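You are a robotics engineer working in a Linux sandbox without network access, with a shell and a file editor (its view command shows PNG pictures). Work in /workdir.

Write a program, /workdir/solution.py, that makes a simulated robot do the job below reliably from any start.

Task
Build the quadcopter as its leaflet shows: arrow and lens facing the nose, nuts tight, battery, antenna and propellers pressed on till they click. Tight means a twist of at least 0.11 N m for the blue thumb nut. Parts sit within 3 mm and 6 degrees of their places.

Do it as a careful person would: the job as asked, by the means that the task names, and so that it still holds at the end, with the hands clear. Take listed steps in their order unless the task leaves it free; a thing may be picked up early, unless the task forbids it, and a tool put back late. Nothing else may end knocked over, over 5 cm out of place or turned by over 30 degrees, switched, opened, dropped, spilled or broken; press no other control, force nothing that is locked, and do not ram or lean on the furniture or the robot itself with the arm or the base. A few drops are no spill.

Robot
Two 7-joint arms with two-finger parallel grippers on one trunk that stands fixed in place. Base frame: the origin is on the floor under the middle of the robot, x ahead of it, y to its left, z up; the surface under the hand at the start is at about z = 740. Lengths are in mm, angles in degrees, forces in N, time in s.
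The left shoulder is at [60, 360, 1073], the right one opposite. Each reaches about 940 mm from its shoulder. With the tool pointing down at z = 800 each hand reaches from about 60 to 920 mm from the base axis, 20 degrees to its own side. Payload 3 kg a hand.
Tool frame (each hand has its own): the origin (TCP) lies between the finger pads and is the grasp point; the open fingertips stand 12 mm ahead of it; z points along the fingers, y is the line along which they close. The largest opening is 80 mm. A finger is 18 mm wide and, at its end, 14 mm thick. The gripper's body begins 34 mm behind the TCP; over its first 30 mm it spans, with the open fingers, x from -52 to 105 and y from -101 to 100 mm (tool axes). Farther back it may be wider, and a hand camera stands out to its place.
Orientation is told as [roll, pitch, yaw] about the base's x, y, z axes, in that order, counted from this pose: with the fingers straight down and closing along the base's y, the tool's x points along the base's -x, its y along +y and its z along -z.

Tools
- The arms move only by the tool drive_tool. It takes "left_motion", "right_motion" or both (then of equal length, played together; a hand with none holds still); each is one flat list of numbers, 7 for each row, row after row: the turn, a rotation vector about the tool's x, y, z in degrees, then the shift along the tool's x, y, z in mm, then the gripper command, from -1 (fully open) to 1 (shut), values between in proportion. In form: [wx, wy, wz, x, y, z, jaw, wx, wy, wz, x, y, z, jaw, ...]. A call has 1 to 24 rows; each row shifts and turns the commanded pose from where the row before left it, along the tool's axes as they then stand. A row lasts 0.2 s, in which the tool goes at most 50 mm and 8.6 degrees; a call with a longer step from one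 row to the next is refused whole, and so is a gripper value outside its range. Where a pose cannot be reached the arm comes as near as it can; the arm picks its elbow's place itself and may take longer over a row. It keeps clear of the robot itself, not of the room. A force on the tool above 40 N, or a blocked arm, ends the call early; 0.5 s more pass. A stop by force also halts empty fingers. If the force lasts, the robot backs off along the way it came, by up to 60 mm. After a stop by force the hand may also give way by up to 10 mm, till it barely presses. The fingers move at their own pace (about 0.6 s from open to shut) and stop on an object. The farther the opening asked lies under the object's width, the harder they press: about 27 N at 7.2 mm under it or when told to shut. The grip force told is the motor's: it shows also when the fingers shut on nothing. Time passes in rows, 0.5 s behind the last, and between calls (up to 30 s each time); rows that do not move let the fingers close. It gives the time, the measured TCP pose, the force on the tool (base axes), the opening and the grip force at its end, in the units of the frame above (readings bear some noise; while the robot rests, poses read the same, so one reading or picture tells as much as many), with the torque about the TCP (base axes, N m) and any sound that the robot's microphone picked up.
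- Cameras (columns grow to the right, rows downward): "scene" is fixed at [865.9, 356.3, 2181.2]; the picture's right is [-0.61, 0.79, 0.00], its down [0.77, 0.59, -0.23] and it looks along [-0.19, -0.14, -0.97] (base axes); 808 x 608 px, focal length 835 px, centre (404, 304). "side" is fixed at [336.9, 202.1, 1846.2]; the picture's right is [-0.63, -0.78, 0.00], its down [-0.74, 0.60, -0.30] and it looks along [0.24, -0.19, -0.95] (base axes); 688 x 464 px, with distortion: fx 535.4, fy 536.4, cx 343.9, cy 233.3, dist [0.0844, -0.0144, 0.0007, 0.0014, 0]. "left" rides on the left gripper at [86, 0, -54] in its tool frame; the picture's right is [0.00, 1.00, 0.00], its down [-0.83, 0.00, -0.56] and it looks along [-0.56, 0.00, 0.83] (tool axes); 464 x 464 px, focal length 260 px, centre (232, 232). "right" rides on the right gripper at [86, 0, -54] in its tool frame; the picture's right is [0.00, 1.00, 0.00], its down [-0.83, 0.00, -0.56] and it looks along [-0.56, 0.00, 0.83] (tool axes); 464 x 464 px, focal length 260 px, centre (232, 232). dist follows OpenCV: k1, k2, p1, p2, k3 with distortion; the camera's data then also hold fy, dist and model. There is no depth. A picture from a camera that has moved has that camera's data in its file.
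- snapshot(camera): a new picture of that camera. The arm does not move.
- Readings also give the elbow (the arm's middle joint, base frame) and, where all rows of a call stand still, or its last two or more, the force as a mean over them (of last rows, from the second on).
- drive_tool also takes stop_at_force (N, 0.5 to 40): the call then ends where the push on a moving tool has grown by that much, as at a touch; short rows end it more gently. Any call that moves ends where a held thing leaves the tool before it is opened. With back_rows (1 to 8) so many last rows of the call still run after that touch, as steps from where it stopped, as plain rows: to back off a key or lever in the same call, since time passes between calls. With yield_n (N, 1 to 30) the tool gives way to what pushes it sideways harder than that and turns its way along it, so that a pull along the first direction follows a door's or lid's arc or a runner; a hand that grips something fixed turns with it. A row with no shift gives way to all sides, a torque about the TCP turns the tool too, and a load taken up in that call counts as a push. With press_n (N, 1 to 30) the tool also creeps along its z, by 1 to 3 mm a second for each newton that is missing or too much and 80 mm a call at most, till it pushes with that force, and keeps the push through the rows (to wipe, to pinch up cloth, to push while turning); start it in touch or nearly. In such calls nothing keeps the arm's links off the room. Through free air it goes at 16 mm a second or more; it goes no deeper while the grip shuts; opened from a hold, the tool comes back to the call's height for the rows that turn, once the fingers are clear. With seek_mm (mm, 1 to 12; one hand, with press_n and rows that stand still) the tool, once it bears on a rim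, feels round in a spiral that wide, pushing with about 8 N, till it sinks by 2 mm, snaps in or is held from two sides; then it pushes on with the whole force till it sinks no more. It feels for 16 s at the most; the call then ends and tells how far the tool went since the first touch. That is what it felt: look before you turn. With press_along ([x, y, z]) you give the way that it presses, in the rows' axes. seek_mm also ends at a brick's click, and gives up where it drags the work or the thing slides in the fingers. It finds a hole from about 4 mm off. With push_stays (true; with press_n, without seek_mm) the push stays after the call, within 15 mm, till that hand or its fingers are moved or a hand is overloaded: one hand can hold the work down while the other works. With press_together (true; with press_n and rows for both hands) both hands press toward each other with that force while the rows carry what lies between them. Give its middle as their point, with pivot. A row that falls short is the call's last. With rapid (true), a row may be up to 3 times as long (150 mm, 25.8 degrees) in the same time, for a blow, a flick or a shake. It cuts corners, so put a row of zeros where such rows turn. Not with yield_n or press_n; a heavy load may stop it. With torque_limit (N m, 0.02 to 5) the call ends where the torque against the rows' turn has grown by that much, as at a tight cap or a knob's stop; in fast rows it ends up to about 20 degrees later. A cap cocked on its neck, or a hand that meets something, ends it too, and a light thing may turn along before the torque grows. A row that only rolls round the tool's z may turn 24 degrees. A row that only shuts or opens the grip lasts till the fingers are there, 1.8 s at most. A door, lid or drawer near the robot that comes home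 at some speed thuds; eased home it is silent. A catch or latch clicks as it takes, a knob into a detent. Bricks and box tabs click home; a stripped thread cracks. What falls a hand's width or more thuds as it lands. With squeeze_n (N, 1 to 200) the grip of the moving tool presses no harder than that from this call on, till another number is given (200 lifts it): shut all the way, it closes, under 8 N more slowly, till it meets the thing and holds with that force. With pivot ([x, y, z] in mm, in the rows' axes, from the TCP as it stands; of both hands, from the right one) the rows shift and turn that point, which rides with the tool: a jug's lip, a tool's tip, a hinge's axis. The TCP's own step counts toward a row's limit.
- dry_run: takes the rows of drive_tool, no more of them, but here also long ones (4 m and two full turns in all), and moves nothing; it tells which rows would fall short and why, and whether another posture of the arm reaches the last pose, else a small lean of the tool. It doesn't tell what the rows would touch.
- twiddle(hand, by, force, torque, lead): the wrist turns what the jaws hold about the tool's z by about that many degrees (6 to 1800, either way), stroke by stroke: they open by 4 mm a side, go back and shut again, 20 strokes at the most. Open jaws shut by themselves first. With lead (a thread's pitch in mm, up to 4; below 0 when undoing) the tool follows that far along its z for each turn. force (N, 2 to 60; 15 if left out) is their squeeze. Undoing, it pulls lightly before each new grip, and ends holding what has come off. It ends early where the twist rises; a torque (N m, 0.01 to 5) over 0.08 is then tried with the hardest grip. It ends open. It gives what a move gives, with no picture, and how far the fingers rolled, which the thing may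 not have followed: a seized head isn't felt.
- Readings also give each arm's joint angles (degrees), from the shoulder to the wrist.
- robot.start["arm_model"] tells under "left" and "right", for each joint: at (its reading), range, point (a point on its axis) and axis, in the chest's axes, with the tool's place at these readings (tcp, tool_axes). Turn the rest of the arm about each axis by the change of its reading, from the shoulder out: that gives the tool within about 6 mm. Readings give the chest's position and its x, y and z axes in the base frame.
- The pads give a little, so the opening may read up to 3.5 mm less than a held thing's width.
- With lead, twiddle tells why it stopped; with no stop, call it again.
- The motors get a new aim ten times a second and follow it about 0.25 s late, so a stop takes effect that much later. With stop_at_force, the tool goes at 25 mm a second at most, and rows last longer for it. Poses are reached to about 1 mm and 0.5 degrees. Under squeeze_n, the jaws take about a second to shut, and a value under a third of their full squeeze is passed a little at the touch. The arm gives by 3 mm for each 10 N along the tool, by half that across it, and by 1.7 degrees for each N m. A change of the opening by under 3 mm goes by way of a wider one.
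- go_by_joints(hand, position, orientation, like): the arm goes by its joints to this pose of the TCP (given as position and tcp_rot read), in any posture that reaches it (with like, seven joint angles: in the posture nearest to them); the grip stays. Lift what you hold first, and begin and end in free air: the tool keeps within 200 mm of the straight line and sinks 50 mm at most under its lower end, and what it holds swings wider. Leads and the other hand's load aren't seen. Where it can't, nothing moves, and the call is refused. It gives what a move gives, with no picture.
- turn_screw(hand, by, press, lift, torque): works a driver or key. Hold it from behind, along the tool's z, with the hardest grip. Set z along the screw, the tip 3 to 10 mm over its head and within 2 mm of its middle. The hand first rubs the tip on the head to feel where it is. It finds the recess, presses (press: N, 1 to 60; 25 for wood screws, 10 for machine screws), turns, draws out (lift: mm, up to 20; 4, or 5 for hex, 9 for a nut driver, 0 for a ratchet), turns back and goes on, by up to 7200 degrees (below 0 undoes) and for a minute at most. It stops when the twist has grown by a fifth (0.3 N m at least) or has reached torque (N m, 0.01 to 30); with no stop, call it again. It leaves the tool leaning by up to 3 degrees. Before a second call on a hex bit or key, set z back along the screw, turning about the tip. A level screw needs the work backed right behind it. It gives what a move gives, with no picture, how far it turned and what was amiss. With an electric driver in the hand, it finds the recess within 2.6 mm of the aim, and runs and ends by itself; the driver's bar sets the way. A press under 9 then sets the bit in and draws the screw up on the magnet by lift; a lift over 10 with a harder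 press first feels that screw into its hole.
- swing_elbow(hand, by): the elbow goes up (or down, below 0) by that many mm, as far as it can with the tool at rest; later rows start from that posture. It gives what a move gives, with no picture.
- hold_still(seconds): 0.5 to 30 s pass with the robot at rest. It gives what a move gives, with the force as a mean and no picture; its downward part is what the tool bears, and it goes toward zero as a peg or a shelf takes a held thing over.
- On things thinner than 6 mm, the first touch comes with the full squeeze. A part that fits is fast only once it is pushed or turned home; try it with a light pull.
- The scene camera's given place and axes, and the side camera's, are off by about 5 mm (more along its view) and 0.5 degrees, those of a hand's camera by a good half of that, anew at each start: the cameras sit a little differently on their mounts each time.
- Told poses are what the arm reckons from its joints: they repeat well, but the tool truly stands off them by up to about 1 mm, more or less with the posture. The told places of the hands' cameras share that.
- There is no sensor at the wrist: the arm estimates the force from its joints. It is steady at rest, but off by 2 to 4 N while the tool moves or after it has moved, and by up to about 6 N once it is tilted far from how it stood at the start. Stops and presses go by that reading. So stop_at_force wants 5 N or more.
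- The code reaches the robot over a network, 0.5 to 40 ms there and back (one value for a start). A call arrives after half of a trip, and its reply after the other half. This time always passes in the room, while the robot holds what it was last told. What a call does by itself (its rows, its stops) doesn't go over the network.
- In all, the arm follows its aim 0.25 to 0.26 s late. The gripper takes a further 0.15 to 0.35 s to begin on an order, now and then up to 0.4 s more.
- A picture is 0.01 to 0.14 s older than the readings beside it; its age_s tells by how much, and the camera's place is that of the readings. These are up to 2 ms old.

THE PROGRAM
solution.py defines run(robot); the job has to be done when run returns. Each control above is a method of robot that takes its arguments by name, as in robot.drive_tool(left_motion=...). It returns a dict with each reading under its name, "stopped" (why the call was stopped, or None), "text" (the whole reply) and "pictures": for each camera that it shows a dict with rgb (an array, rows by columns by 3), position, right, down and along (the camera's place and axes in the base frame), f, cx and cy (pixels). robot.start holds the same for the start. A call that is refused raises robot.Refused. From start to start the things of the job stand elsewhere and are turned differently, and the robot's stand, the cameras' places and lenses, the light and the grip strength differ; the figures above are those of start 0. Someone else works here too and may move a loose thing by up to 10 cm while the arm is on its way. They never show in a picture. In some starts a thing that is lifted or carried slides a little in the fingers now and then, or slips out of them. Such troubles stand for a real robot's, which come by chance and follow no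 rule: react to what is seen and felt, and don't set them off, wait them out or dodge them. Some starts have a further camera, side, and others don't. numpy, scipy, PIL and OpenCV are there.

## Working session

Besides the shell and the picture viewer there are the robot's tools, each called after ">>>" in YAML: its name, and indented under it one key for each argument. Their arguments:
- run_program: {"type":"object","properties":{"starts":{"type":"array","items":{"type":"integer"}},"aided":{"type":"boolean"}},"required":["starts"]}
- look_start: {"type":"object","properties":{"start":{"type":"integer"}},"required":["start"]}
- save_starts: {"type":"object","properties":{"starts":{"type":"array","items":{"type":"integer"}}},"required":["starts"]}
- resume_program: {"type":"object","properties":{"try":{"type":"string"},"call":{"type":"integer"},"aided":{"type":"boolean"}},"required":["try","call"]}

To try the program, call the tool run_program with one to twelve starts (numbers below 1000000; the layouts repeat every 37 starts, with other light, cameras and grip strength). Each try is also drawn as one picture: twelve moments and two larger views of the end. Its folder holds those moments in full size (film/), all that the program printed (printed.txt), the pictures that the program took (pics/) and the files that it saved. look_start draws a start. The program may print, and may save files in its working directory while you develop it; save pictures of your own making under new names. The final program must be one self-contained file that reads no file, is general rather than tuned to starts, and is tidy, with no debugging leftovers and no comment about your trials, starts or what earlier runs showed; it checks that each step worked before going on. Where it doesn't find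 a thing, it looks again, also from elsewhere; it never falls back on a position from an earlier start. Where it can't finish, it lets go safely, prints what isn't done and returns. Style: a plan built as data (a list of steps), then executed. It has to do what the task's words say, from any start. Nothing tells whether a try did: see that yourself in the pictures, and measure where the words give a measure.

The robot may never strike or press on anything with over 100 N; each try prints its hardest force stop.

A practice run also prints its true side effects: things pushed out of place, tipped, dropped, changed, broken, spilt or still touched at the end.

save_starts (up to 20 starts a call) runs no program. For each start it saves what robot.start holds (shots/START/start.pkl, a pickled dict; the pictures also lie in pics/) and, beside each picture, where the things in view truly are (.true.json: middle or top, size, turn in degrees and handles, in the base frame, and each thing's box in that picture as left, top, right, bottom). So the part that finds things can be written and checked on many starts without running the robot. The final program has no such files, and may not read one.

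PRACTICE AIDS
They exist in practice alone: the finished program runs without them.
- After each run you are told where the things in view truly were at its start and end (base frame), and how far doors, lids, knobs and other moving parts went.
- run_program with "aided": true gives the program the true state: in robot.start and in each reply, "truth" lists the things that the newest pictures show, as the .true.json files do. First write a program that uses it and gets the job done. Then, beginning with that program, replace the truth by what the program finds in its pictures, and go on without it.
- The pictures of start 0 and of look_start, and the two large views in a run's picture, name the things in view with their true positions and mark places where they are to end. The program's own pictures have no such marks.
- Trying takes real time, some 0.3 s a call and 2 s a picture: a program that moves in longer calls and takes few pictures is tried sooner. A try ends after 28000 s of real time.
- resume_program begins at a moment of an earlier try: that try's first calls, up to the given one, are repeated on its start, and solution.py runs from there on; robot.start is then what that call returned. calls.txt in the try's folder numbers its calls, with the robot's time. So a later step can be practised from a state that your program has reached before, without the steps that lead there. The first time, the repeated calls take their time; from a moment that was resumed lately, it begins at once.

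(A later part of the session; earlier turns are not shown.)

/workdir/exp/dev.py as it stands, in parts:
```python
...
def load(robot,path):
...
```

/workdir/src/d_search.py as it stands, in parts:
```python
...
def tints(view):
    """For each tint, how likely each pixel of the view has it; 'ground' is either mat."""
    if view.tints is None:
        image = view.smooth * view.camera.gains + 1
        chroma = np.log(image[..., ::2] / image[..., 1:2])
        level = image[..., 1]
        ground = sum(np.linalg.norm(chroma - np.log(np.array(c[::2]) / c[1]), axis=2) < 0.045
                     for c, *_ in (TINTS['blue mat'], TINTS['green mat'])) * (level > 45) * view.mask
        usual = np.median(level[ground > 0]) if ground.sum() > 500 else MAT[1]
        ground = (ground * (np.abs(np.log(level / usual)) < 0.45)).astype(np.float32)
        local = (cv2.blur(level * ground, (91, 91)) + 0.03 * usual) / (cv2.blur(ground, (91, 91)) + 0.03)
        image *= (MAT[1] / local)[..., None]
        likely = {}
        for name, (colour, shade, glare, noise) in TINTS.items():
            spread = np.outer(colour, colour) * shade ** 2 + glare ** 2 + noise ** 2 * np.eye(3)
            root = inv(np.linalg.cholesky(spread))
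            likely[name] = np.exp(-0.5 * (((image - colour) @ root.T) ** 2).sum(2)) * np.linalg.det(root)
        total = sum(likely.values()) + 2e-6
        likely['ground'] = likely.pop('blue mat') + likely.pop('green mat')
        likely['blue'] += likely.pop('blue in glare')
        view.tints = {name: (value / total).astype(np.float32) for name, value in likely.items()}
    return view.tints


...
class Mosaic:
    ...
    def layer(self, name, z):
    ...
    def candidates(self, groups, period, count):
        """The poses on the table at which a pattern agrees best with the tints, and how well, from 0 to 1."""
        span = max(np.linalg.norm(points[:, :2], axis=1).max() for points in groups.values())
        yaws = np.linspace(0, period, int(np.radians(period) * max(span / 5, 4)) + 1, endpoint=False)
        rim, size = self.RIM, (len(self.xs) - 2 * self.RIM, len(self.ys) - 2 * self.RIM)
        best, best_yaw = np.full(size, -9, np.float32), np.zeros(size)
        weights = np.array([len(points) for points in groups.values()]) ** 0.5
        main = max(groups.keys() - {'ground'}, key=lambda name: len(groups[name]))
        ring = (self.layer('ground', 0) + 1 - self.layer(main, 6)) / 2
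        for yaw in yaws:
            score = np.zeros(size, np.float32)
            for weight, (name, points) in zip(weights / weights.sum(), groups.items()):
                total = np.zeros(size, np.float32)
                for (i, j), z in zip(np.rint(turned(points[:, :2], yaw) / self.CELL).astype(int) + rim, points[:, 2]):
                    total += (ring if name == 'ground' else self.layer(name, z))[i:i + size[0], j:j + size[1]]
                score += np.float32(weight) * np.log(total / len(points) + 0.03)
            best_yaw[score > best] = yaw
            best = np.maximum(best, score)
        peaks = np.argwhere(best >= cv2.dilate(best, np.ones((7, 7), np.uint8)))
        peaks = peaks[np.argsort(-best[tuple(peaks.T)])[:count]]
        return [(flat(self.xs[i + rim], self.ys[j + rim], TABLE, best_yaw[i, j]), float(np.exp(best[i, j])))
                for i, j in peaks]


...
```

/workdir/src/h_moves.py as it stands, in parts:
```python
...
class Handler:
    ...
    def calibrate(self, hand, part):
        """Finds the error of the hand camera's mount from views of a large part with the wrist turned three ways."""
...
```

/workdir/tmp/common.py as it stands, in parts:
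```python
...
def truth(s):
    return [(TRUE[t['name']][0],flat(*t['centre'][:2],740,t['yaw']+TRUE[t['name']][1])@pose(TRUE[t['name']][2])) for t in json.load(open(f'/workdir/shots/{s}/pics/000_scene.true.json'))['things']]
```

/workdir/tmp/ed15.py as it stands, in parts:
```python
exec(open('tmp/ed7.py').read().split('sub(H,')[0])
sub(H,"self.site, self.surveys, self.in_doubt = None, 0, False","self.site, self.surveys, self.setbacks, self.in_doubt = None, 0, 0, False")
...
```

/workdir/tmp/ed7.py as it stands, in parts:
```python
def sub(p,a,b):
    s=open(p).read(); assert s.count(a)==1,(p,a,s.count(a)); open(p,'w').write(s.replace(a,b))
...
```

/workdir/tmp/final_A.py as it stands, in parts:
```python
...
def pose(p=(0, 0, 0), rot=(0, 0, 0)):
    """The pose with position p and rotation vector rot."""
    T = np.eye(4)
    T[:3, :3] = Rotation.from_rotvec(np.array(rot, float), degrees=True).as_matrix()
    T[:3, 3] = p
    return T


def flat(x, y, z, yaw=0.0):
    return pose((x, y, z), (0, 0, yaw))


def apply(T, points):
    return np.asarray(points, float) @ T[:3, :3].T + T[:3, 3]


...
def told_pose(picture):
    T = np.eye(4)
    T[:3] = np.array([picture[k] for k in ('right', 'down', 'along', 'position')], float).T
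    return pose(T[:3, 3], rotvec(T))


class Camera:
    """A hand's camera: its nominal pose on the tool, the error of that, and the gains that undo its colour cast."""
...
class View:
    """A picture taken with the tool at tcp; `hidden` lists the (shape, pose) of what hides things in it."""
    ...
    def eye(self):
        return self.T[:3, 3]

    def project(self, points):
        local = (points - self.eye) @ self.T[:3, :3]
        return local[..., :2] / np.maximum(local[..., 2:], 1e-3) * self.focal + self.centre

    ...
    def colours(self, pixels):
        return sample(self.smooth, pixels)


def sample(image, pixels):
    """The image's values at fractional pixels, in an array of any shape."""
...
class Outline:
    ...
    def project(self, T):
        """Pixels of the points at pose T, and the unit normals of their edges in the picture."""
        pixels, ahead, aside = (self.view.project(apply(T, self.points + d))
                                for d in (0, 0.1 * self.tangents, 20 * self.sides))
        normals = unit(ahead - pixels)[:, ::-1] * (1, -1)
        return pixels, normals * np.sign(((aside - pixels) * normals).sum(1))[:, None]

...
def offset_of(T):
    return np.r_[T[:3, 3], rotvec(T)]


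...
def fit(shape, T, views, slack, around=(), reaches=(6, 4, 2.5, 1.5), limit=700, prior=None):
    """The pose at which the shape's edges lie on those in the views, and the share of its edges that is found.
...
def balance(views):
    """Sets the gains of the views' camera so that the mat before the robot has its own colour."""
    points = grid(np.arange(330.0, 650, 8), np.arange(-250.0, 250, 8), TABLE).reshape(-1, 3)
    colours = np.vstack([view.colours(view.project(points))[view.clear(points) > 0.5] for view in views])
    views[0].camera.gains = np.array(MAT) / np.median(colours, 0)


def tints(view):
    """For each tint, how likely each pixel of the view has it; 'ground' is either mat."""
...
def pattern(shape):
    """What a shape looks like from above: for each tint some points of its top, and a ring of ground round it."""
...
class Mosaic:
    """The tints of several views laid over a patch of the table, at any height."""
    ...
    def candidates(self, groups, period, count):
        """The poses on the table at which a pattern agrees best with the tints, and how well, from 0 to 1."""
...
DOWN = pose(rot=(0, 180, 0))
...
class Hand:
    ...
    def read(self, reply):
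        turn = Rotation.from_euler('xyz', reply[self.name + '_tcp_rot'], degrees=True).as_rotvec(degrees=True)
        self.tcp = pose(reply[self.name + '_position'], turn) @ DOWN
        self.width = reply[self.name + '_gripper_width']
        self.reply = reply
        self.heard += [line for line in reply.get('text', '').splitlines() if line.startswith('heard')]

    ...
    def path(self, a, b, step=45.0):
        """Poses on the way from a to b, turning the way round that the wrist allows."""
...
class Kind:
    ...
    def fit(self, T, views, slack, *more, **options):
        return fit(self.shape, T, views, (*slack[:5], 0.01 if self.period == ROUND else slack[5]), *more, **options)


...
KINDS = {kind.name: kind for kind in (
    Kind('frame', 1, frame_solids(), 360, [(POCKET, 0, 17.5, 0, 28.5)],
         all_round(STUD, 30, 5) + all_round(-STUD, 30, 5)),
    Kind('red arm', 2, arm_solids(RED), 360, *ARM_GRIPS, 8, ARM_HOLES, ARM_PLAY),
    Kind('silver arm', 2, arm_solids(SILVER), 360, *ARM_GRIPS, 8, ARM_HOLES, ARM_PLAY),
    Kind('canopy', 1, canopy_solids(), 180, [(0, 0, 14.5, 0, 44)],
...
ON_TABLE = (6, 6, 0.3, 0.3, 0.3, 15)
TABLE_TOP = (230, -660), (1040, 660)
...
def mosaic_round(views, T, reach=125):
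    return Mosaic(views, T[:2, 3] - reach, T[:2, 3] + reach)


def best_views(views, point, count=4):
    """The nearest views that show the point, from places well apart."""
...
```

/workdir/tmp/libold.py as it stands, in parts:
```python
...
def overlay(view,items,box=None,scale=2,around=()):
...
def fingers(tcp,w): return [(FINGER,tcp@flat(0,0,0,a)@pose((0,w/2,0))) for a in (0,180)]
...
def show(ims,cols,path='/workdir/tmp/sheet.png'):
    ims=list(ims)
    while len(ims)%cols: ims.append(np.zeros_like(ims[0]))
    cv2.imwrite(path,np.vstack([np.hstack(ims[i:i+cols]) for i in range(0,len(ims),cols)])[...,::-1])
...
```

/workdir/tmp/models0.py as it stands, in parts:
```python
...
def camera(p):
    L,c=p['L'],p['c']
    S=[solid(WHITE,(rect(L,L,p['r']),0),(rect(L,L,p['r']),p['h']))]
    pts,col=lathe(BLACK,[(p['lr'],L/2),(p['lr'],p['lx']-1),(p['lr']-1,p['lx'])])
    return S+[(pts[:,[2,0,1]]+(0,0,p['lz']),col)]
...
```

```bash
cd /workdir && cat src/c_vision.py
```

```text
# ---------------------------------------------------------------- pictures and the fitting of shapes to them

def told_pose(picture):
    T = np.eye(4)
    T[:3] = np.array([picture[k] for k in ('right', 'down', 'along', 'position')], float).T
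    return pose(T[:3, 3], rotvec(T))


class Camera:
    """A hand's camera: its nominal pose on the tool, the error of that, and the gains that undo its colour cast."""

    def __init__(self, nominal):
        self.nominal, self.error, self.gains = nominal, np.eye(4), np.ones(3)


class View:
    """A picture taken with the tool at tcp; `hidden` lists the (shape, pose) of what hides things in it."""

    def __init__(self, picture, camera, tcp, hidden=()):
        self.camera, self.tcp, self.hidden = camera, tcp, list(hidden)
        self.focal = np.array([picture['f'], picture.get('fy', picture['f'])], float)
        self.centre = np.array([picture['cx'], picture['cy']], float) - 0.5
        self.image = np.asarray(picture['rgb'], np.float32)
        self.smooth = cv2.GaussianBlur(self.image, (0, 0), 0.6)
        self.size = np.array(self.image.shape[1::-1])
        self.tints = None

    def mask(self):
        """1 where the picture is not hidden by the hand or what it holds."""
        mask = np.ones(self.size[::-1], np.uint8)
        for shape, T in self.hidden:
            for corners in shape.corners:
                outline = np.clip(self.project(apply(T, corners)), -2000, 2000).round().astype(np.int32)
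                cv2.fillConvexPoly(mask, cv2.convexHull(outline), 0)
        return cv2.erode(mask, np.ones((13, 13), np.uint8), borderValue=0).astype(np.float32)

    def clear(self, points):
        return sample(self.mask, self.project(points))

    @property
    def T(self):
        return self.tcp @ self.camera.nominal @ self.camera.error

    @property
    def eye(self):
        return self.T[:3, 3]

    def project(self, points):
        local = (points - self.eye) @ self.T[:3, :3]
        return local[..., :2] / np.maximum(local[..., 2:], 1e-3) * self.focal + self.centre

    def rays(self, pixels):
        xy = (np.asarray(pixels, float) - self.centre) / self.focal
        return unit(np.concatenate([xy, np.ones_like(xy[..., :1])], -1) @ self.T[:3, :3].T)

    def contains(self, pixels, margin=2):
        return ((pixels > margin) & (pixels < self.size - 1 - margin)).all(-1)

    def pixel_size(self, point):
        return max((point - self.eye) @ self.T[:3, 2], 20.0) / self.focal[0]

    def colours(self, pixels):
        return sample(self.smooth, pixels)


def sample(image, pixels):
    """The image's values at fractional pixels, in an array of any shape."""
    maps = np.clip(pixels, -1e4, 1e4).astype(np.float32).reshape(-1, 2)
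    count = len(maps)
    maps = np.vstack([maps, np.zeros((1024 - count % 1024, 2), np.float32)]).reshape(-1, 1024, 2)
    values = cv2.remap(image, maps, None, cv2.INTER_LINEAR, borderMode=cv2.BORDER_REPLICATE)
    return values.reshape(-1, *image.shape[2:])[:count].reshape(pixels.shape[:-1] + image.shape[2:])


def trace(things, eye, rays):
    """For the thing that each ray meets first: its distance, its colour without and with glare, and its index."""
    depth = np.full(len(rays), np.inf)
    colour = np.tile(np.array(MAT, float), (len(rays), 2, 1))
    owner = np.full(len(rays), -1)
    for index, (shape, T) in enumerate(things):
        d, which, normal = shape.cast(apply(inv(T), eye), rays @ T[:3, :3])
        hit = d < depth
        depth[hit], owner[hit] = d[hit], index
        own, up = shape.colours[which[hit]], (normal[hit] @ T[2, :3])[:, None]
        colour[hit, 0] = own * (0.66 + 0.34 * up)
        colour[hit, 1] = colour[hit, 0] + (up > 0.9) * np.minimum(own.max(1, keepdims=True), 100)
    return depth, colour, owner


class Outline:
    """The edge points of a shape at pose T that a view shows, and the colour step expected across each."""

    def __init__(self, shape, T, view, around=(), limit=700):
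        self.view = view
        to_eye = unit(apply(inv(T), view.eye) - shape.points)
        left, right = (shape.left * to_eye).sum(1) > 0, (shape.right * to_eye).sum(1) > 0
        crease = (shape.left * shape.right).sum(1) < 0.5
        seen = shape.lengths * np.linalg.norm(np.cross(to_eye, shape.tangents), axis=1)
        seen *= ((left != right) | (left & crease)) & view.contains(view.project(apply(T, shape.points)), 4)
        spacing = max(seen.sum() / (2 * limit), 1.5 * view.pixel_size(T[:3, 3]))
        chosen = np.flatnonzero(np.diff(np.floor(np.r_[0, np.cumsum(seen)] / spacing)))
        offset = apply(T, shape.points[chosen]) - view.eye
        rays, distance = unit(offset), np.linalg.norm(offset, axis=1)
        side = unit(np.cross(rays, shape.tangents[chosen] @ T[:3, :3].T)) * 0.9 / view.focal[0]
        things = [(shape, T), *around, *view.hidden]
        depth, colour, owner = (a.reshape(3, len(rays), *a.shape[1:]) for a in
                                trace(things, view.eye, unit(np.vstack([rays + side, rays - side, rays]))))
        step = (colour[0] - colour[1]) / (colour[:2].mean((0, 3))[..., None] + 25)
        covered = (depth[2] < distance - 0.4) | ((owner[:2] > 0) & (depth[:2] < distance - 2)).any(0)
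        keep = ~covered & (np.linalg.norm(step[:, 0], axis=1) > 0.2)
        self.points, self.tangents = shape.points[chosen[keep]], shape.tangents[chosen[keep]]
        self.step, self.sides = unit(step[keep]), side[keep] @ T[:3, :3]

    def project(self, T):
        """Pixels of the points at pose T, and the unit normals of their edges in the picture."""
        pixels, ahead, aside = (self.view.project(apply(T, self.points + d))
                                for d in (0, 0.1 * self.tangents, 20 * self.sides))
        normals = unit(ahead - pixels)[:, ::-1] * (1, -1)
        return pixels, normals * np.sign(((aside - pixels) * normals).sum(1))[:, None]

    def match(self, T, reach):
        """Seeks each edge within `reach` pixels across it: gives the pixels found, the normals and weights."""
        pixels, normals = self.project(T)
        offsets = np.arange(-reach - 1.5, reach + 1.6, 0.5)
        line = pixels[:, None] + offsets[None, :, None] * normals[:, None]
        along = (normals[:, ::-1] * (1, -1))[:, None] * 0.8
        colours = sum(self.view.colours(line + k * along) for k in (-1, 0, 1)) / 3
        slope = ((colours[:, 2:] - colours[:, :-2]) @ self.step.transpose(0, 2, 1)).max(2)
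        before, here, after = slope[:, :-2], slope[:, 1:-1], slope[:, 2:]
        strength = here / (colours[:, 2:-2].mean(2) + 25)
        rating = np.sqrt(np.clip(strength, 0, 0.4)) * np.exp(-0.5 * (offsets[2:-2] / reach) ** 2)
        best = np.arange(len(pixels)), (rating * (here >= before) * (here > after)).argmax(1)
        before, here, after, strength = before[best], here[best], after[best], strength[best]
        peak = (here >= before) & (here > after)
        shift = offsets[2:-2][best[1]] + 0.25 * peak * (before - after) / np.minimum(before - 2 * here + after, -1e-6)
        return pixels + shift[:, None] * normals, normals, peak * np.clip((strength - 0.04) / 0.12, 0, 1)

    def equations(self, T, found, tolerance):
        """Weighted misses of the matched edges in pixels, and their slopes for steps of the shape and of the camera."""
        pixels, normals, weights = found
        camera = inv(self.view.T) @ T
        local = apply(camera, self.points)
        miss = ((pixels - self.view.project(apply(T, self.points))) * normals).sum(1)
        slope = normals * self.view.focal / local[:, 2:]
        slope = np.c_[slope, -(slope * local[:, :2]).sum(1) / local[:, 2]]
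        own = slope @ camera[:3, :3]
        slopes = np.c_[own, np.radians(np.cross(self.points, own)), -slope, -np.radians(np.cross(local, slope))]
        weights = np.sqrt(weights * min(1 / 8, 80 / max(len(miss), 1))) / (1 + (miss / tolerance) ** 2) / 0.45
        return miss * weights, slopes * weights[:, None]

    def support(self, T):
        """For each edge point, how well the picture shows an edge right there, from 0 to 1."""
        pixels, _, weights = self.match(T, 2)
        return weights * np.exp(-0.5 * (np.linalg.norm(pixels - self.project(T)[0], axis=1) / 0.9) ** 4)

    def learn(self, T):
        """Keeps only the edges that the view shows, and moves their points to where it shows them."""
        keep = self.support(T) > 0.5
        distances = np.linalg.norm(apply(T, self.points) - self.view.eye, axis=1, keepdims=True)
        self.points = apply(inv(T), self.view.eye + self.view.rays(self.match(T, 2)[0]) * distances)[keep]
        self.step, self.sides, self.tangents = self.step[keep], self.sides[keep], self.tangents[keep]
        return self

    def refer_to(self, T):
        """Goes over to the axes of pose T."""
        self.points = apply(inv(T), self.points)
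        self.sides, self.tangents = self.sides @ T[:3, :3], self.tangents @ T[:3, :3]

    def in_view(self, view):
        other = copy.copy(self)
        other.view = view
        return other


def levelled(T):
    return flat(*T[:2, 3], TABLE, yaw_of(T))


def askew(T):
    """Whether a part at pose T does not stand flat on the table."""
    return tilt_of(T) > 4 or T[2, 3] > TABLE + 2.5


def offset_of(T):
    return np.r_[T[:3, 3], rotvec(T)]


def align(outlines, T, prior, slack, reach):
    """Moves pose T so that the outlines come to lie on the edges that are found within reach of them."""
    stiffness = 1 / np.array(slack, float)
    matches = [outline.match(T, reach) for outline in outlines]
    for tolerance in (reach, reach / 2, reach / 2):
        misses, slopes = zip(*[outline.equations(T, found, tolerance) for outline, found in zip(outlines, matches)])
        A = np.vstack([np.vstack(slopes)[:, :6], np.diag(stiffness)])
        b = np.concatenate([*misses, -offset_of(inv(prior) @ T) * stiffness])
        step = np.linalg.solve(A.T @ A, A.T @ b)
        T = T @ pose(step[:3], step[3:])
    return T


def fit(shape, T, views, slack, around=(), reaches=(6, 4, 2.5, 1.5), limit=700, prior=None):
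    """The pose at which the shape's edges lie on those in the views, and the share of its edges that is found.

    `slack` tells how far it may be from the prior pose, along and about its own axes."""
    prior = T if prior is None else prior
    drawn = None
    for reach in reaches:
        if drawn is None or np.abs(offset_of(inv(drawn) @ T)).max() > 1.5:
            drawn, outlines = T, [Outline(shape, T, view, around, limit) for view in views]
            outlines = [outline for outline in outlines if len(outline.points) > 5]
        if not outlines:
            return T, 0.0
        T = align(outlines, T, prior, slack, reach)
    return T, float(np.concatenate([outline.support(T) for outline in outlines]).mean())


def calibrate(shape, T, views):
    """Fits the pose of a shape that lies on the table together with the error of the camera's mount."""
    stiffness = 1 / np.array([50, 50, 0.02, 0.15, 0.15, 50, 3.5, 3.5, 3.5, 0.4, 0.4, 0.4])
    camera, prior = views[0].camera, levelled(T)
    seen = [fit(shape, T, [view], (5, 5, 3, 0.5, 0.5, 5), (), (12, 9, 6, 4, 2.5, 1.5)) for view in views]
    best = max(score for _, score in seen)
    outlines = [(Outline(shape, own, view), own) for (own, score), view in zip(seen, views) if score > 0.7 * best]
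    matches = [outline.match(own, 1.5) for outline, own in outlines]
    for tolerance in (20, 10, 5, 2, 1, 0.7, 0.7):
        misses, slopes = zip(*[o.equations(T, found, tolerance) for (o, _), found in zip(outlines, matches)])
        A = np.vstack([*slopes, np.diag(stiffness)])
        b = np.concatenate([*misses, -np.r_[offset_of(inv(prior) @ T), offset_of(camera.error)] * stiffness])
        step = np.linalg.solve(A.T @ A, A.T @ b)
        T, camera.error = T @ pose(step[:3], step[3:6]), camera.error @ pose(step[6:9], step[9:])
    return T, float(np.concatenate([outline.support(T) for outline, _ in outlines]).mean())
```

```bash
cd /workdir && grep -n "def look" -A14 src/e_hand.py; grep -n "nominal\|Camera(" src/e_hand.py; cat runs/044_start31/pics/000_left.json; echo; ls runs/044_start31/pics/*.png | xargs -n1 basename | tr '\n' ' '; nproc
```

```text
142:    def look(self):
143-        picture = self.robot.snapshot(camera=self.name)['pictures'][self.name]
144-        self.aim = self.tcp
145-        fingers = [(FINGER, self.tcp @ flat(0, 0, 0, a) @ pose((0, self.width / 2, 0))) for a in (0, 180)]
146-        return View(picture, self.camera, self.tcp, fingers)
147-
148-
149-def box_points(xs, ys, z, spacing):
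150-    sides = [np.linspace(a, b, int(np.ceil((b - a) / spacing)) + 1) for a, b in (xs, ys)]
151-    return grid(*sides, z).reshape(-1, 3)
152-
153-
154-FINGER_POINTS = np.vstack([box_points((-5.5, 5.5), (0, 14), 12.5, 4), box_points((-9, 9), (0, 14), 9, 4.5),
155-                           box_points((-10, 10), (19, 19), -9, 4), box_points((-11, 11), (26, 26), -20, 4)])
156-BODY_POINTS = np.vstack([box_points((-20, 20), (-101, 101), -35, 9), box_points((-52, -27), (-16, 16), -47, 9),
40:        self.camera = Camera(inv(self.tcp) @ told_pose(robot.start['pictures'][name]))
{"position": [478.4, 41.8, 1043.1], "right": [-0.0013, 1.0, 0.0003], "down": [0.8263, 0.0009, 0.5632], "along": [0.5632, 0.001, -0.8263], "f": 259.9, "cx": 232.0, "cy": 232.0, "age_s": 0.021}
000_left.png 000_right.png 000_scene.png 000_side.png 003_left.png 004_right.png 007_left.png 008_right.png 010_left.png 011_right.png 013_left.png 014_right.png 017_left.png 018_right.png 020_left.png 021_right.png 023_left.png 024_right.png 027_left.png 028_right.png 032_right.png 035_right.png 037_right.png 042_left.png 044_left.png 047_left.png 052_right.png 054_right.png 059_right.png 063_right.png 070_right.png 072_right.png 075_right.png 079_right.png 083_right.png 090_right.png 092_right.png 094_right.png 099_right.png 102_right.png 109_right.png 112_right.png 114_right.png 118_right.png 122_right.png 124_right.png 127_right.png 132_right.png 136_left.png 138_left.png 142_left.png 146_left.png 148_left.png 152_left.png 157_left.png 160_right.png 162_right.png 167_right.png 170_right.png 172_right.png 176_right.png 180_right.png 183_left.png 186_left.png 190_left.png 193_left.png 200_left.png 202_left.png 204_left.png 208_left.png 213_left.png 215_left.png 218_left.png 223_left.png 225_left.png 227_left.png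 231_left.png 235_left.png 237_left.png 242_left.png 246_left.png 250_left.png 252_left.png 256_left.png 259_left.png 266_left.png 268_left.png 270_left.png 274_left.png 277_left.png 280_left.png 285_left.png 289_left.png 294_left.png 295_right.png 297_left.png 298_right.png 300_left.png 301_right.png 303_left.png 304_right.png 306_left.png 307_right.png 309_left.png 310_right.png 312_left.png 313_right.png 315_left.png 316_right.png 320_right.png 322_right.png 324_right.png 327_right.png 330_left.png 331_right.png 333_left.png 334_right.png 336_left.png 337_right.png 339_left.png 340_right.png 342_left.png 343_right.png 345_left.png 346_right.png 348_left.png 349_right.png 352_left.png 353_right.png 357_right.png 359_right.png 362_right.png 365_right.png 367_right.png 371_right.png 373_right.png 375_right.png 379_right.png 381_right.png 383_right.png 385_right.png 388_right.png 390_right.png 392_right.png 394_right.png 396_right.png 400_right.png 404_right.png 406_right.png 409_right.png 411_right.png 416_right.png 419_right.png 421_right.png 424_right.png 427_left.png 428_right.png 430_left.png 431_right.png 433_left.png 434_right.png 436_left.png 437_right.png 439_left.png 440_right.png 442_left.png 443_right.png 445_left.png 446_right.png 448_left.png 449_right.png 453_left.png 454_right.png 456_left.png 457_right.png 459_left.png 460_right.png 462_left.png 463_right.png 465_left.png 466_right.png 468_left.png 469_right.png 471_left.png 472_right.png 474_left.png 475_right.png 478_right.png 480_right.png 482_right.png 486_left.png 487_right.png 489_left.png 490_right.png 492_left.png 493_right.png 495_left.png 496_right.png 498_left.png 499_right.png 501_left.png 502_right.png 504_left.png 505_right.png 507_left.png 508_right.png 512_right.png 514_right.png 516_right.png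 518_right.png 520_right.png 522_right.png 524_right.png 526_right.png 2
```

```bash
cd /workdir && cat > tmp/t50.py <<'EOF'
exec(open('/workdir/tmp/t31.py').read())
from PIL import Image
import os,re
def picviews(run):
    d=glob.glob(f'/workdir/runs/{run}')[0]+'/pics/'; cams={}; out={}
    for f in sorted(glob.glob(d+'*.png')):
        n,h=os.path.basename(f)[:-4].split('_')
        if h not in ('left','right'): continue
        p=json.load(open(f[:-4]+'.json')); p['rgb']=np.array(Image.open(f).convert('RGB'))
        if n=='000':
            # tool upright at the start
            Tc=told_pose(p); nom=np.eye(4); nom[:3,:3]=DOWN[:3,:3].T@Tc[:3,:3]; nom[:3,3]=(86,0,-54); cams[h]=Camera(nom); continue
        tcp=told_pose(p)@inv(cams[h].nominal)
        v=View(p,cams[h],tcp,fingers(tcp,80)); v.h=h; v.n=int(n); out[int(n)]=v
    return out
def starttruth(run):
    pass
def prep(run,frame):
    V=picviews(run); L=list(V.values()); S=L[:16]
    for h in ('left','right'): balance([v for v in S if v.h==h])
    T=flat(*frame[:2],740,frame[2]-90)@pose((-2,0,0))
    for h,cal in (('right',L[16:19]),('left',L[19:22])):
        assert all(v.h==h for v in cal)
        T,s=calibrate(KINDS['frame'].shape,T,cal); print(h,offset_of(cal[0].camera.error),s)
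    return V,S
EOF
cat > tmp/t51.py <<'EOF'
exec(open('/workdir/tmp/t50.py').read())
LOUD=True
ims=[]
for run,frame,cam in (('044_start31',(494,-225,133),(627,-183,79)),('044_start26',(568,15,90),(719,-47,89))):
    V,S=prep(run,frame); k=KINDS['camera']
    Tc=flat(*cam[:2],740,cam[2]-90)@pose((-3.5,0,0))
    m=Mosaic(S,*TABLE_TOP)
    c=m.candidates(k.pattern,360,40)
    print([(T[:2,3].round().tolist(),round(a,2)) for T,a in c])
    mm=mosaic_round(S,Tc,15); print('local',[(offset_of(T)[[0,1,5]].round().tolist(),round(a,2)) for T,a in mm.candidates(k.pattern,360,3)])
    bv=best_views(S,Tc[:3,3]); T,s=k.fit(Tc,bv,ON_TABLE,(),(3,2,1.5),150); print('fit',offset_of(T),s)
    for v in bv:
        ims.append(overlay(v,[],(v.project(Tc[None,:3,3]+(0,0,14))[0],120),5))
        print(v.n,v.camera.gains,v.colours(v.project(apply(Tc,np.array([[0,0,27.]])))),{n:round(float(sample(t,v.project(apply(Tc,np.array([[0,0,27.]]))))[0]),2) for n,t in tints(v).items()})
    print({n:len(g) for n,g in k.pattern.items()})
show(ims,4)
EOF
time python tmp/t51.py
```

```text
right [ 0.37  1.69  7.34 -0.12 -0.05 -0.06] 0.7257890051684308
left [ 1.02  0.01 -1.67  0.12  0.28  0.13] 0.8360303659021496
[([845.0, -660.0], 0.96), ([735.0, -585.0], 0.86), ([608.0, 575.0], 0.82), ([735.0, -630.0], 0.8), ([462.0, 148.0], 0.78), ([270.0, -530.0], 0.78), ([268.0, 305.0], 0.76), ([260.0, 620.0], 0.76), ([610.0, -585.0], 0.76), ([260.0, 652.0], 0.76), ([660.0, -635.0], 0.76), ([265.0, -202.0], 0.76), ([265.0, -180.0], 0.76), ([265.0, -325.0], 0.75), ([265.0, -312.0], 0.75), ([265.0, -240.0], 0.75), ([265.0, -340.0], 0.75), ([265.0, -255.0], 0.75), ([260.0, 590.0], 0.75), ([265.0, -285.0], 0.75), ([265.0, -452.0], 0.75), ([265.0, -440.0], 0.75), ([265.0, -462.0], 0.75), ([265.0, -428.0], 0.75), ([265.0, -400.0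], 0.75), ([265.0, -382.0], 0.75), ([265.0, -505.0], 0.75), ([265.0, -495.0], 0.75), ([265.0, -482.0], 0.75), ([580.0, -582.0], 0.75), ([265.0, -142.0], 0.75), ([840.0, 20.0], 0.74), ([450.0, 522.0], 0.74), ([265.0, -592.0], 0.74), ([265.0, -578.0], 0.74), ([265.0, -105.0], 0.74), ([265.0, -565.0], 0.74), ([605.0, 465.0], 0.74), ([445.0, 535.0], 0.73), ([1018.0, -502.0], 0.73)]
local [([624.0, -185.0, -11.0], 0.69)]
fit [ 624.87 -183.32  740.16    0.02   -0.01  -11.78] 0.7923167047337077
24 [0.75 0.86 0.96] [[254.8  253.67 254.99]] {'dark': 0.0, 'white': 0.14, 'red': 0.0, 'orange': 0.0, 'yellow': 0.0, 'green': 0.0, 'mint': 0.0, 'blue': 0.0, 'ground': 0.0}
4 [0.75 0.86 0.96] [[254.18 249.74 240.97]] {'dark': 0.0, 'white': 0.75, 'red': 0.0, 'orange': 0.0, 'yellow': 0.0, 'green': 0.0, 'mint': 0.0, 'blue': 0.0, 'ground': 0.0}
21 [0.75 0.86 0.96] [[254.51 249.29 240.97]] {'dark': 0.0, 'white': 0.76, 'red': 0.0, 'orange': 0.0, 'yellow': 0.0, 'green': 0.0, 'mint': 0.0, 'blue': 0.0, 'ground': 0.0}
14 [0.75 0.86 0.96] [[230.11 218.94 204.55]] {'dark': 0.0, 'white': 0.97, 'red': 0.0, 'orange': 0.0, 'yellow': 0.0, 'green': 0.0, 'mint': 0.0, 'blue': 0.0, 'ground': 0.0}
{'dark': 13, 'white': 28, 'ground': 18}
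right [ 2.14  1.7   3.14 -0.33  0.09  0.02] 0.7461718004760867
left [ 0.01 -0.04 -0.51 -0.29  0.15  0.09] 0.8223567628131712
[([800.0, -562.0], 0.92), ([792.0, -635.0], 0.88), ([432.0, 222.0], 0.79), ([798.0, -152.0], 0.79), ([705.0, -598.0], 0.78), ([795.0, -268.0], 0.78), ([390.0, 642.0], 0.78), ([702.0, -618.0], 0.77), ([792.0, -240.0], 0.76), ([525.0, -562.0], 0.76), ([790.0, -600.0], 0.76), ([795.0, -588.0], 0.76), ([790.0, -135.0], 0.74), ([790.0, -12.0], 0.73), ([795.0, -50.0], 0.73), ([802.0, 52.0], 0.73), ([792.0, 28.0], 0.73), ([995.0, 612.0], 0.73), ([700.0, 438.0], 0.73), ([800.0, 105.0], 0.73), ([798.0, 118.0], 0.72), ([738.0, -432.0], 0.72), ([605.0, -480.0], 0.71), ([525.0, -508.0], 0.71), ([788.0, 55.0], 0.71), ([770.0, -458.0], 0.71), ([702.0, -660.0], 0.71), ([528.0, -485.0], 0.71), ([552.0, -478.0], 0.7), ([998.0, 440.0], 0.7), ([995.0, 462.0], 0.7), ([802.0, 415.0], 0.7), ([995.0, 480.0], 0.7), ([998.0, 395.0], 0.69), ([995.0, 540.0], 0.69), ([995.0, 498.0], 0.69), ([695.0, 422.0], 0.69), ([558.0, 518.0], 0.69), ([740.0, 418.0], 0.69), ([730.0, -610.0], 0.69)]
local [([716.0, -42.0, -33.0], 0.65)]
fit [713.96 -45.88 740.03   0.03  -0.02  -1.09] 0.5462368855364459
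27 [0.71 0.81 0.9 ] [[254.85 254.79 254.82]] {'dark': 0.0, 'white': 0.16, 'red': 0.0, 'orange': 0.0, 'yellow': 0.0, 'green': 0.0, 'mint': 0.0, 'blue': 0.0, 'ground': 0.0}
16 [0.86 0.93 1.01] [[241.16 241.18 233.67]] {'dark': 0.0, 'white': 0.97, 'red': 0.0, 'orange': 0.0, 'yellow': 0.0, 'green': 0.0, 'mint': 0.0, 'blue': 0.0, 'ground': 0.0}
7 [0.71 0.81 0.9 ] [[242.88 236.93 234.57]] {'dark': 0.0, 'white': 0.69, 'red': 0.0, 'orange': 0.0, 'yellow': 0.0, 'green': 0.0, 'mint': 0.0, 'blue': 0.0, 'ground': 0.0}
20 [0.71 0.81 0.9 ] [[254.25 254.6  247.57]] {'dark': 0.0, 'white': 0.41, 'red': 0.0, 'orange': 0.0, 'yellow': 0.0, 'green': 0.0, 'mint': 0.0, 'blue': 0.0, 'ground': 0.0}
{'dark': 13, 'white': 28, 'ground': 18}
real	0m19.012s
user	0m16.205s
sys	0m3.739s
```

```bash
cd /workdir && ls shots | sort -n | tr '\n' ' '; echo; ls runs | tr '\n' ' '; echo; cat > tmp/truth44.py <<'EOF'
T44={26:"carbon frame 568 15 90;red motor arm 519 148 -159;silver motor arm 740 427 170;red motor arm 708 345 -5;silver motor arm 474 223 -173;green power board 524 352 -90;blue flight controller 884 333 -19;white camera 719 -47 89;green canopy 781 247 -60;orange propeller 563 -66 93;green propeller 368 -93 23;orange propeller 541 -322 -87;green propeller 600 -410 -147;blue thumb nut 641 -210 -115;blue thumb nut 671 -60 125;yellow banded battery 777 -461 54",
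27:"carbon frame 520 -144 44;red motor arm 583 34 -77;silver motor arm 495 273 -49;red motor arm 884 408 -108;silver motor arm 691 186 -40;green power board 859 239 -110;blue flight controller 474 134 -145;white camera 474 -268 66;green canopy 725 -18 83;orange propeller 642 -301 97;green propeller 719 -163 140;orange propeller 800 -468 -95;green propeller 422 -344 55;blue thumb nut 535 -440 42;blue thumb nut 635 -496 -100;yellow banded battery 831 -393 -155",
28:"carbon frame 498 15 118;red motor arm 424 387 71;silver motor arm 620 303 9;red motor arm 580 462 -164;silver motor arm 626 171 -2;green power board 651 56 -173;blue flight controller 411 140 16;white camera 839 -371 -106;green canopy 877 418 -147;orange propeller 743 -223 90;green propeller 504 -162 -101;orange propeller 477 -325 113;green propeller 629 -89 -88;blue thumb nut 666 -149 132;blue thumb nut 596 -159 3;yellow banded battery 747 -24 166",
29:"carbon frame 627 90 1;red motor arm 469 41 13;silver motor arm 442 215 -112;red motor arm 532 362 -4;silver motor arm 646 227 2;green power board 812 299 -165;blue flight controller 646 305 -82;white camera 773 -274 -107;green canopy 725 402 91;orange propeller 708 -139 179;green propeller 497 -255 -15;orange propeller 638 -287 -72;green propeller 438 -367 -79;blue thumb nut 756 -404 156;blue thumb nut 614 -194 -25;yellow banded battery 537 -112 113",
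30:"carbon frame 658 -18 -97;red motor arm 452 158 110;silver motor arm 602 231 -72;red motor arm 517 341 -166;silver motor arm 804 314 -124;green power board 719 189 -84;blue flight controller 622 377 -123;white camera 750 -179 -7;green canopy 606 92 75;orange propeller 600 -179 -2;green propeller 686 -110 76;orange propeller 510 -165 0;green propeller 455 -412 -87;blue thumb nut 457 -108 45;blue thumb nut 618 -399 88;yellow banded battery 824 -295 103",
31:"carbon frame 494 -225 133;red motor arm 804 -221 77;silver motor arm 876 217 106;red motor arm 451 -62 -24;silver motor arm 428 122 38;green power board 675 96 -86;blue flight controller 560 365 26;white camera 627 -183 79;green canopy 754 212 -92;orange propeller 716 -86 118;green propeller 700 26 -94;orange propeller 461 -499 -72;green propeller 689 -291 -111;blue thumb nut 730 -398 -130;blue thumb nut 715 -227 -67;yellow banded battery 645 -430 73"}
def truth_of(s):
    s%=37
    if s not in T44: return truth(s)
    out=[]
    for item in T44[s].split(';'):
        *n,x,y,a=item.split(); k=TRUE[' '.join(n)]
        out.append((k[0],flat(float(x),float(y),740,float(a)+k[1])@pose(k[2])))
    return out
EOF
cat > tmp/t52.py <<'EOF'
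# cache surveys (calibrated) of recent runs
exec(open('/workdir/tmp/t50.py').read()); exec(open('/workdir/tmp/truth44.py').read())
seen={}
for d in sorted(glob.glob('/workdir/runs/0[34]*_start*')):
    s=int(d.split('start')[1])
    if len(glob.glob(d+'/pics/*.png'))>30: seen[s]=d
def pv(d,n=22):
    d+='/pics/'; cams={}; out=[]
    for f in sorted(glob.glob(d+'*.png')):
        k,h=os.path.basename(f)[:-4].split('_')[:2]
        if h not in ('left','right'): continue
        p=json.load(open(f[:-4]+'.json')); p['rgb']=np.array(Image.open(f).convert('RGB'))
        if k=='000':
            Tc=told_pose(p); nom=np.eye(4); nom[:3,:3]=DOWN[:3,:3].T@Tc[:3,:3]; nom[:3,3]=(86,0,-54); cams[h]=Camera(nom); continue
        tcp=told_pose(p)@inv(cams[h].nominal)
        v=View(p,cams[h],tcp,fingers(tcp,80)); v.h=h; v.p=p; out.append(v)
        if len(out)==n: break
    return out
db={}
for s,d in sorted(seen.items()):
    try:
        L=pv(d); S=L[:16]; tr=truth_of(s); T=dict(tr)['frame']
        assert [v.h for v in L]==['left','right']*8+['right']*3+['left']*3
        for h in ('left','right'): balance([v for v in S if v.h==h])
        sc=[]
        for h,cal in (('right',L[16:19]),('left',L[19:22])):
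            T,q=calibrate(KINDS['frame'].shape,T,cal); sc.append(round(q,2))
        if min(sc)>0.45: db[s]=dict(truth=tr,views=[(v.h,v.p,v.tcp) for v in S],cams={v.h:(v.camera.nominal,v.camera.error,v.camera.gains) for v in S})
        print(s,os.path.basename(d),sc,S[0].camera.gains,S[1].camera.gains,flush=True)
    except Exception as e: print(s,d,'ERR',repr(e))
pickle.dump(db,open('/workdir/tmp/surveys.pkl','wb'))
EOF
time python tmp/t52.py
```

```text
0 1 2 3 4 5 6 7 8 9 10 11 12 13 14 15 16 17 18 19 20 21 22 23 24 25 
003_start0 004_start0 004_start13 004_start25 005_start0 006_start0 006_start14 006_start21 006_start25 006_start4 006_start7 007_start0 008_start0 009_start0 010_start0 011_start0 012_start0 013_start0 014_start0 015_start0 016_start0 017_start0 018_start0 019_start0 020_start0 021_start0 022_start0 023_start0 024_start0 025_start0 026_start1 026_start2 026_start3 026_start5 026_start6 026_start8 027_start10 027_start11 027_start12 027_start13 027_start14 027_start15 027_start16 027_start17 027_start21 027_start25 027_start7 027_start9 028_start10 028_start14 028_start16 028_start21 028_start25 028_start6 029_start10 029_start11 029_start12 029_start14 029_start21 029_start25 030_start10 030_start11 030_start12 030_start14 030_start21 030_start25 031_start21 032_start21 033_start1 033_start2 033_start3 033_start4 033_start5 033_start7 034_start3 034_start4 035_start17 035_start18 035_start19 035_start20 035_start22 035_start23 036_start11 036_start14 036_start25 036_start3 036_start4 036_start5 037_start14 037_start16 037_start18 037_start21 037_start25 037_start7 038_start1 038_start16 038_start18 038_start21 038_start25 038_start7 039_start0 039_start13 039_start16 039_start3 039_start8 039_start9 040_start0 040_start10 040_start11 040_start14 040_start4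 040_start6 041_start10 041_start11 041_start4 041_start6 042_start15 042_start17 042_start19 042_start20 042_start22 042_start23 043_start58 043_start61 044_start26 044_start27 044_start28 044_start29 044_start30 044_start31 
0 040_start0 [0.87, 0.88] [0.98 1.05 1.13] [1.01 1.1  1.18]
1 038_start1 [0.8, 0.82] [1.03 1.14 1.29] [1.   1.08 1.19]
2 033_start2 [0.8, 0.85] [0.92 0.97 0.99] [0.97 1.03 1.06]
3 039_start3 [0.83, 0.82] [0.96 1.04 1.09] [0.97 0.98 1.  ]
4 041_start4 [0.78, 0.83] [0.98 1.04 1.09] [1.05 1.23 1.38]
5 036_start5 [0.78, 0.76] [1.05 1.15 1.27] [1.05 1.16 1.28]
6 041_start6 [0.81, 0.83] [0.78 0.88 0.98] [0.83 0.9  0.97]
7 038_start7 [0.82, 0.85] [0.96 0.97 0.98] [0.91 0.96 1.01]
8 039_start8 [0.74, 0.79] [1.04 1.09 1.11] [1.02 1.07 1.11]
9 039_start9 [0.82, 0.84] [0.96 1.06 1.13] [0.95 1.09 1.2 ]
10 041_start10 [0.78, 0.74] [0.97 1.06 1.17] [1.   1.13 1.28]
11 041_start11 [0.8, 0.8] [1.05 1.18 1.35] [1.36 1.41 1.51]
12 030_start12 [0.81, 0.83] [1.12 1.21 1.22] [1.19 1.24 1.23]
13 039_start13 [0.86, 0.85] [0.85 0.93 0.99] [0.75 0.81 0.87]
14 040_start14 [0.81, 0.75] [1.09 1.14 1.18] [1.01 1.   1.02]
15 042_start15 [0.81, 0.72] [0.92 0.96 0.97] [0.92 0.94 0.95]
16 039_start16 [0.77, 0.76] [1.2  1.31 1.35] [1.06 1.13 1.16]
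17 042_start17 [0.85, 0.8] [1.22 1.34 1.42] [1.14 1.24 1.33]
18 038_start18 [0.75, 0.77] [1.13 1.23 1.32] [1.13 1.2  1.3 ]
19 042_start19 [0.81, 0.75] [0.97 1.08 1.16] [0.93 1.04 1.13]
20 042_start20 [0.84, 0.83] [1.17 1.2  1.18] [1.14 1.17 1.17]
21 038_start21 [0.78, 0.79] [0.92 0.97 1.05] [0.97 0.96 1.01]
22 042_start22 [0.82, 0.84] [1.04 1.13 1.21] [1.1  1.19 1.25]
23 042_start23 [0.79, 0.82] [0.78 0.82 0.87] [0.84 0.9  0.97]
25 038_start25 [0.78, 0.82] [0.98 1.03 1.08] [0.93 1.   1.07]
26 044_start26 [0.75, 0.82] [0.86 0.93 1.01] [0.71 0.81 0.9 ]
27 044_start27 [0.85, 0.75] [0.82 0.89 0.94] [0.87 0.92 0.98]
28 044_start28 [0.88, 0.86] [0.94 1.08 1.16] [0.95 1.08 1.13]
29 044_start29 [0.76, 0.73] [0.89 0.97 1.05] [0.92 1.02 1.13]
30 044_start30 [0.82, 0.77] [1.13 1.17 1.24] [1.13 1.22 1.31]
31 044_start31 [0.73, 0.84] [0.76 0.8  0.87] [0.75 0.86 0.96]
58 043_start58 [0.81, 0.85] [0.92 0.94 0.99] [0.8  0.85 0.91]
61 043_start61 [0.73, 0.83] [0.94 1.07 1.16] [1.32 1.43 1.5 ]
real	0m22.764s
user	0m21.988s
sys	0m0.730s
```

```bash
cd /workdir && cp -r src tmp/src_A && cat > tmp/ed16.py <<'EOF'
exec(open('tmp/ed7.py').read().split('sub(H,')[0])
D='/workdir/src/d_search.py'
sub(D,"""        image = view.smooth * view.camera.gains + 1
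""","""        image = view.smooth * view.camera.gains + 1
        image += np.clip((view.smooth - 240) / 12, 0, 1) * (image.max(2, keepdims=True) - image)  # burnt-out channels
""")
sub(D,"""        ring = (self.layer('ground', 0) + 1 - self.layer(main, 6)) / 2
""","""        ring = (self.layer('ground', 0) + 1 - self.layer(main, 6)) / 2
""")
EOF
python tmp/ed16.py; cat > tmp/t53.py <<'EOF'
import sys
exec(open('/workdir/tmp/t50.py').read())
if len(sys.argv)>2 and sys.argv[2]=='old':
    exec(open('/workdir/tmp/src_A/d_search.py').read())
db=pickle.load(open('/workdir/tmp/surveys.pkl','rb'))
def load(s,gain=1.0):
    d=db[s]; cams={}
    for h,(n,e,g) in d['cams'].items(): cams[h]=Camera(n); cams[h].error,cams[h].gains=e,g/gain
    S=[]
    for h,p,tcp in d['views']:
        p=dict(p,rgb=np.clip(p['rgb']*gain,0,255)); v=View(p,cams[h],tcp,fingers(tcp,80)); v.h=h; S.append(v)
    return S,d['truth']
if __name__=='__main__' and len(sys.argv)>1:
  names=sys.argv[1].split(',')
  for s in db:
    S,tr=load(s); m=Mosaic(S,*TABLE_TOP); row=[]
    for n in names:
        k=KINDS[n]; c=m.candidates(k.pattern,k.period,300)
        for q,T in tr:
            if q==n:
                r=[i for i,(U,a) in enumerate(c) if np.linalg.norm((U-T)[:2,3])<12]
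                row.append(f'{n[:6]} {r[0]:3d} {c[r[0]][1]:.2f}' if r else f'{n[:6]} --- ----')
    print('%2d'%s,' | '.join(row),flush=True)
EOF
(python tmp/t53.py camera,nut old > tmp/o1.txt &) ; python tmp/t53.py camera,nut > tmp/o2.txt; sleep 3; paste tmp/o1.txt tmp/o2.txt
```

```text
 0 camera   0 0.89 | nut   1 0.93 | nut   0 0.95	 0 camera   0 0.89 | nut   1 0.93 | nut   0 0.95
 1 camera   0 0.87 | nut   0 0.94 | nut   1 0.94	 1 camera   0 0.87 | nut   0 0.94 | nut   1 0.94
 2 camera   0 0.93 | nut   0 0.97 | nut   1 0.97	 2 camera   0 0.93 | nut   0 0.97 | nut   1 0.97
 3 camera   3 0.85 | nut   1 0.96 | nut   0 0.98	 3 camera   3 0.85 | nut   1 0.96 | nut   0 0.98
 4 camera   0 0.89 | nut   1 0.93 | nut   0 0.96	 4 camera   0 0.89 | nut   1 0.93 | nut   0 0.96
 5 camera   1 0.84 | nut   0 0.92 | nut   1 0.91	 5 camera   1 0.84 | nut   0 0.92 | nut   1 0.91
 6 camera   3 0.82 | nut   0 0.97 | nut   1 0.95	 6 camera   1 0.85 | nut   0 0.97 | nut   1 0.95
 7 camera   5 0.80 | nut   0 0.97 | nut   1 0.97	 7 camera   6 0.80 | nut   0 0.97 | nut   1 0.97
 8 camera   2 0.85 | nut   0 0.96 | nut   1 0.94	 8 camera   2 0.85 | nut   0 0.96 | nut   1 0.94
 9 camera   1 0.87 | nut   0 0.95 | nut   1 0.93	 9 camera   1 0.87 | nut   0 0.95 | nut   1 0.93
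10 camera   0 0.92 | nut   0 0.96 | nut   1 0.94	10 camera   0 0.92 | nut   0 0.96 | nut   1 0.94
11 camera   4 0.81 | nut   1 0.91 | nut   0 0.91	11 camera   4 0.81 | nut   1 0.91 | nut   0 0.91
12 camera   1 0.84 | nut   0 0.91 | nut   1 0.87	12 camera   1 0.84 | nut   0 0.91 | nut   1 0.87
13 camera   2 0.87 | nut   1 0.92 | nut   0 0.96	13 camera   1 0.88 | nut   1 0.92 | nut   0 0.96
14 camera   0 0.91 | nut   1 0.93 | nut   0 0.95	14 camera   0 0.91 | nut   1 0.93 | nut   0 0.95
15 camera   1 0.89 | nut   1 0.93 | nut   0 0.95	15 camera   1 0.88 | nut   1 0.93 | nut   0 0.95
16 camera   4 0.82 | nut   0 0.93 | nut   1 0.90	16 camera   4 0.82 | nut   0 0.93 | nut   1 0.90
17 camera   1 0.89 | nut   1 0.89 | nut   0 0.90	17 camera   1 0.89 | nut   1 0.89 | nut   0 0.90
18 camera   0 0.90 | nut   0 0.95 | nut   1 0.85	18 camera   0 0.90 | nut   0 0.95 | nut   1 0.85
19 camera   1 0.88 | nut   0 0.95 | nut   1 0.94	19 camera   1 0.88 | nut   0 0.95 | nut   1 0.94
20 camera   2 0.82 | nut   1 0.89 | nut   0 0.95	20 camera   2 0.82 | nut   1 0.89 | nut   0 0.95
21 camera   1 0.92 | nut   0 0.96 | nut   1 0.95	21 camera   1 0.92 | nut   0 0.96 | nut   1 0.95
22 camera   9 0.76 | nut   1 0.90 | nut   0 0.92	22 camera   9 0.76 | nut   1 0.90 | nut   0 0.92
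23 camera   0 0.87 | nut   0 0.98 | nut   1 0.97	23 camera   0 0.87 | nut   0 0.98 | nut   1 0.97
25 camera   1 0.89 | nut   0 0.97 | nut   1 0.85	25 camera   1 0.89 | nut   0 0.97 | nut   1 0.85
26 camera  66 0.65 | nut   0 0.96 | nut   1 0.96	26 camera  12 0.76 | nut   1 0.94 | nut   0 0.96
27 camera   1 0.90 | nut   0 0.99 | nut   1 0.86	27 camera   1 0.90 | nut   0 0.99 | nut   1 0.86
28 camera   2 0.84 | nut   1 0.93 | nut   0 0.96	28 camera   2 0.84 | nut   1 0.93 | nut   0 0.96
29 camera   1 0.91 | nut   0 0.97 | nut   1 0.93	29 camera   1 0.91 | nut   0 0.97 | nut   1 0.93
30 camera   1 0.88 | nut   1 0.86 | nut   0 0.91	30 camera   1 0.88 | nut   1 0.86 | nut   0 0.91
31 camera  72 0.70 | nut   0 0.96 | nut   1 0.94	31 camera   2 0.83 | nut   0 0.96 | nut   1 0.94
58 camera   1 0.93 | nut   0 0.98 | nut   1 0.95	58 camera   1 0.93 | nut   0 0.98 | nut   1 0.95
61 camera   0 0.89 | nut   1 0.88 | nut   0 0.90	61 camera   0 0.89 | nut   1 0.88 | nut   0 0.90
```

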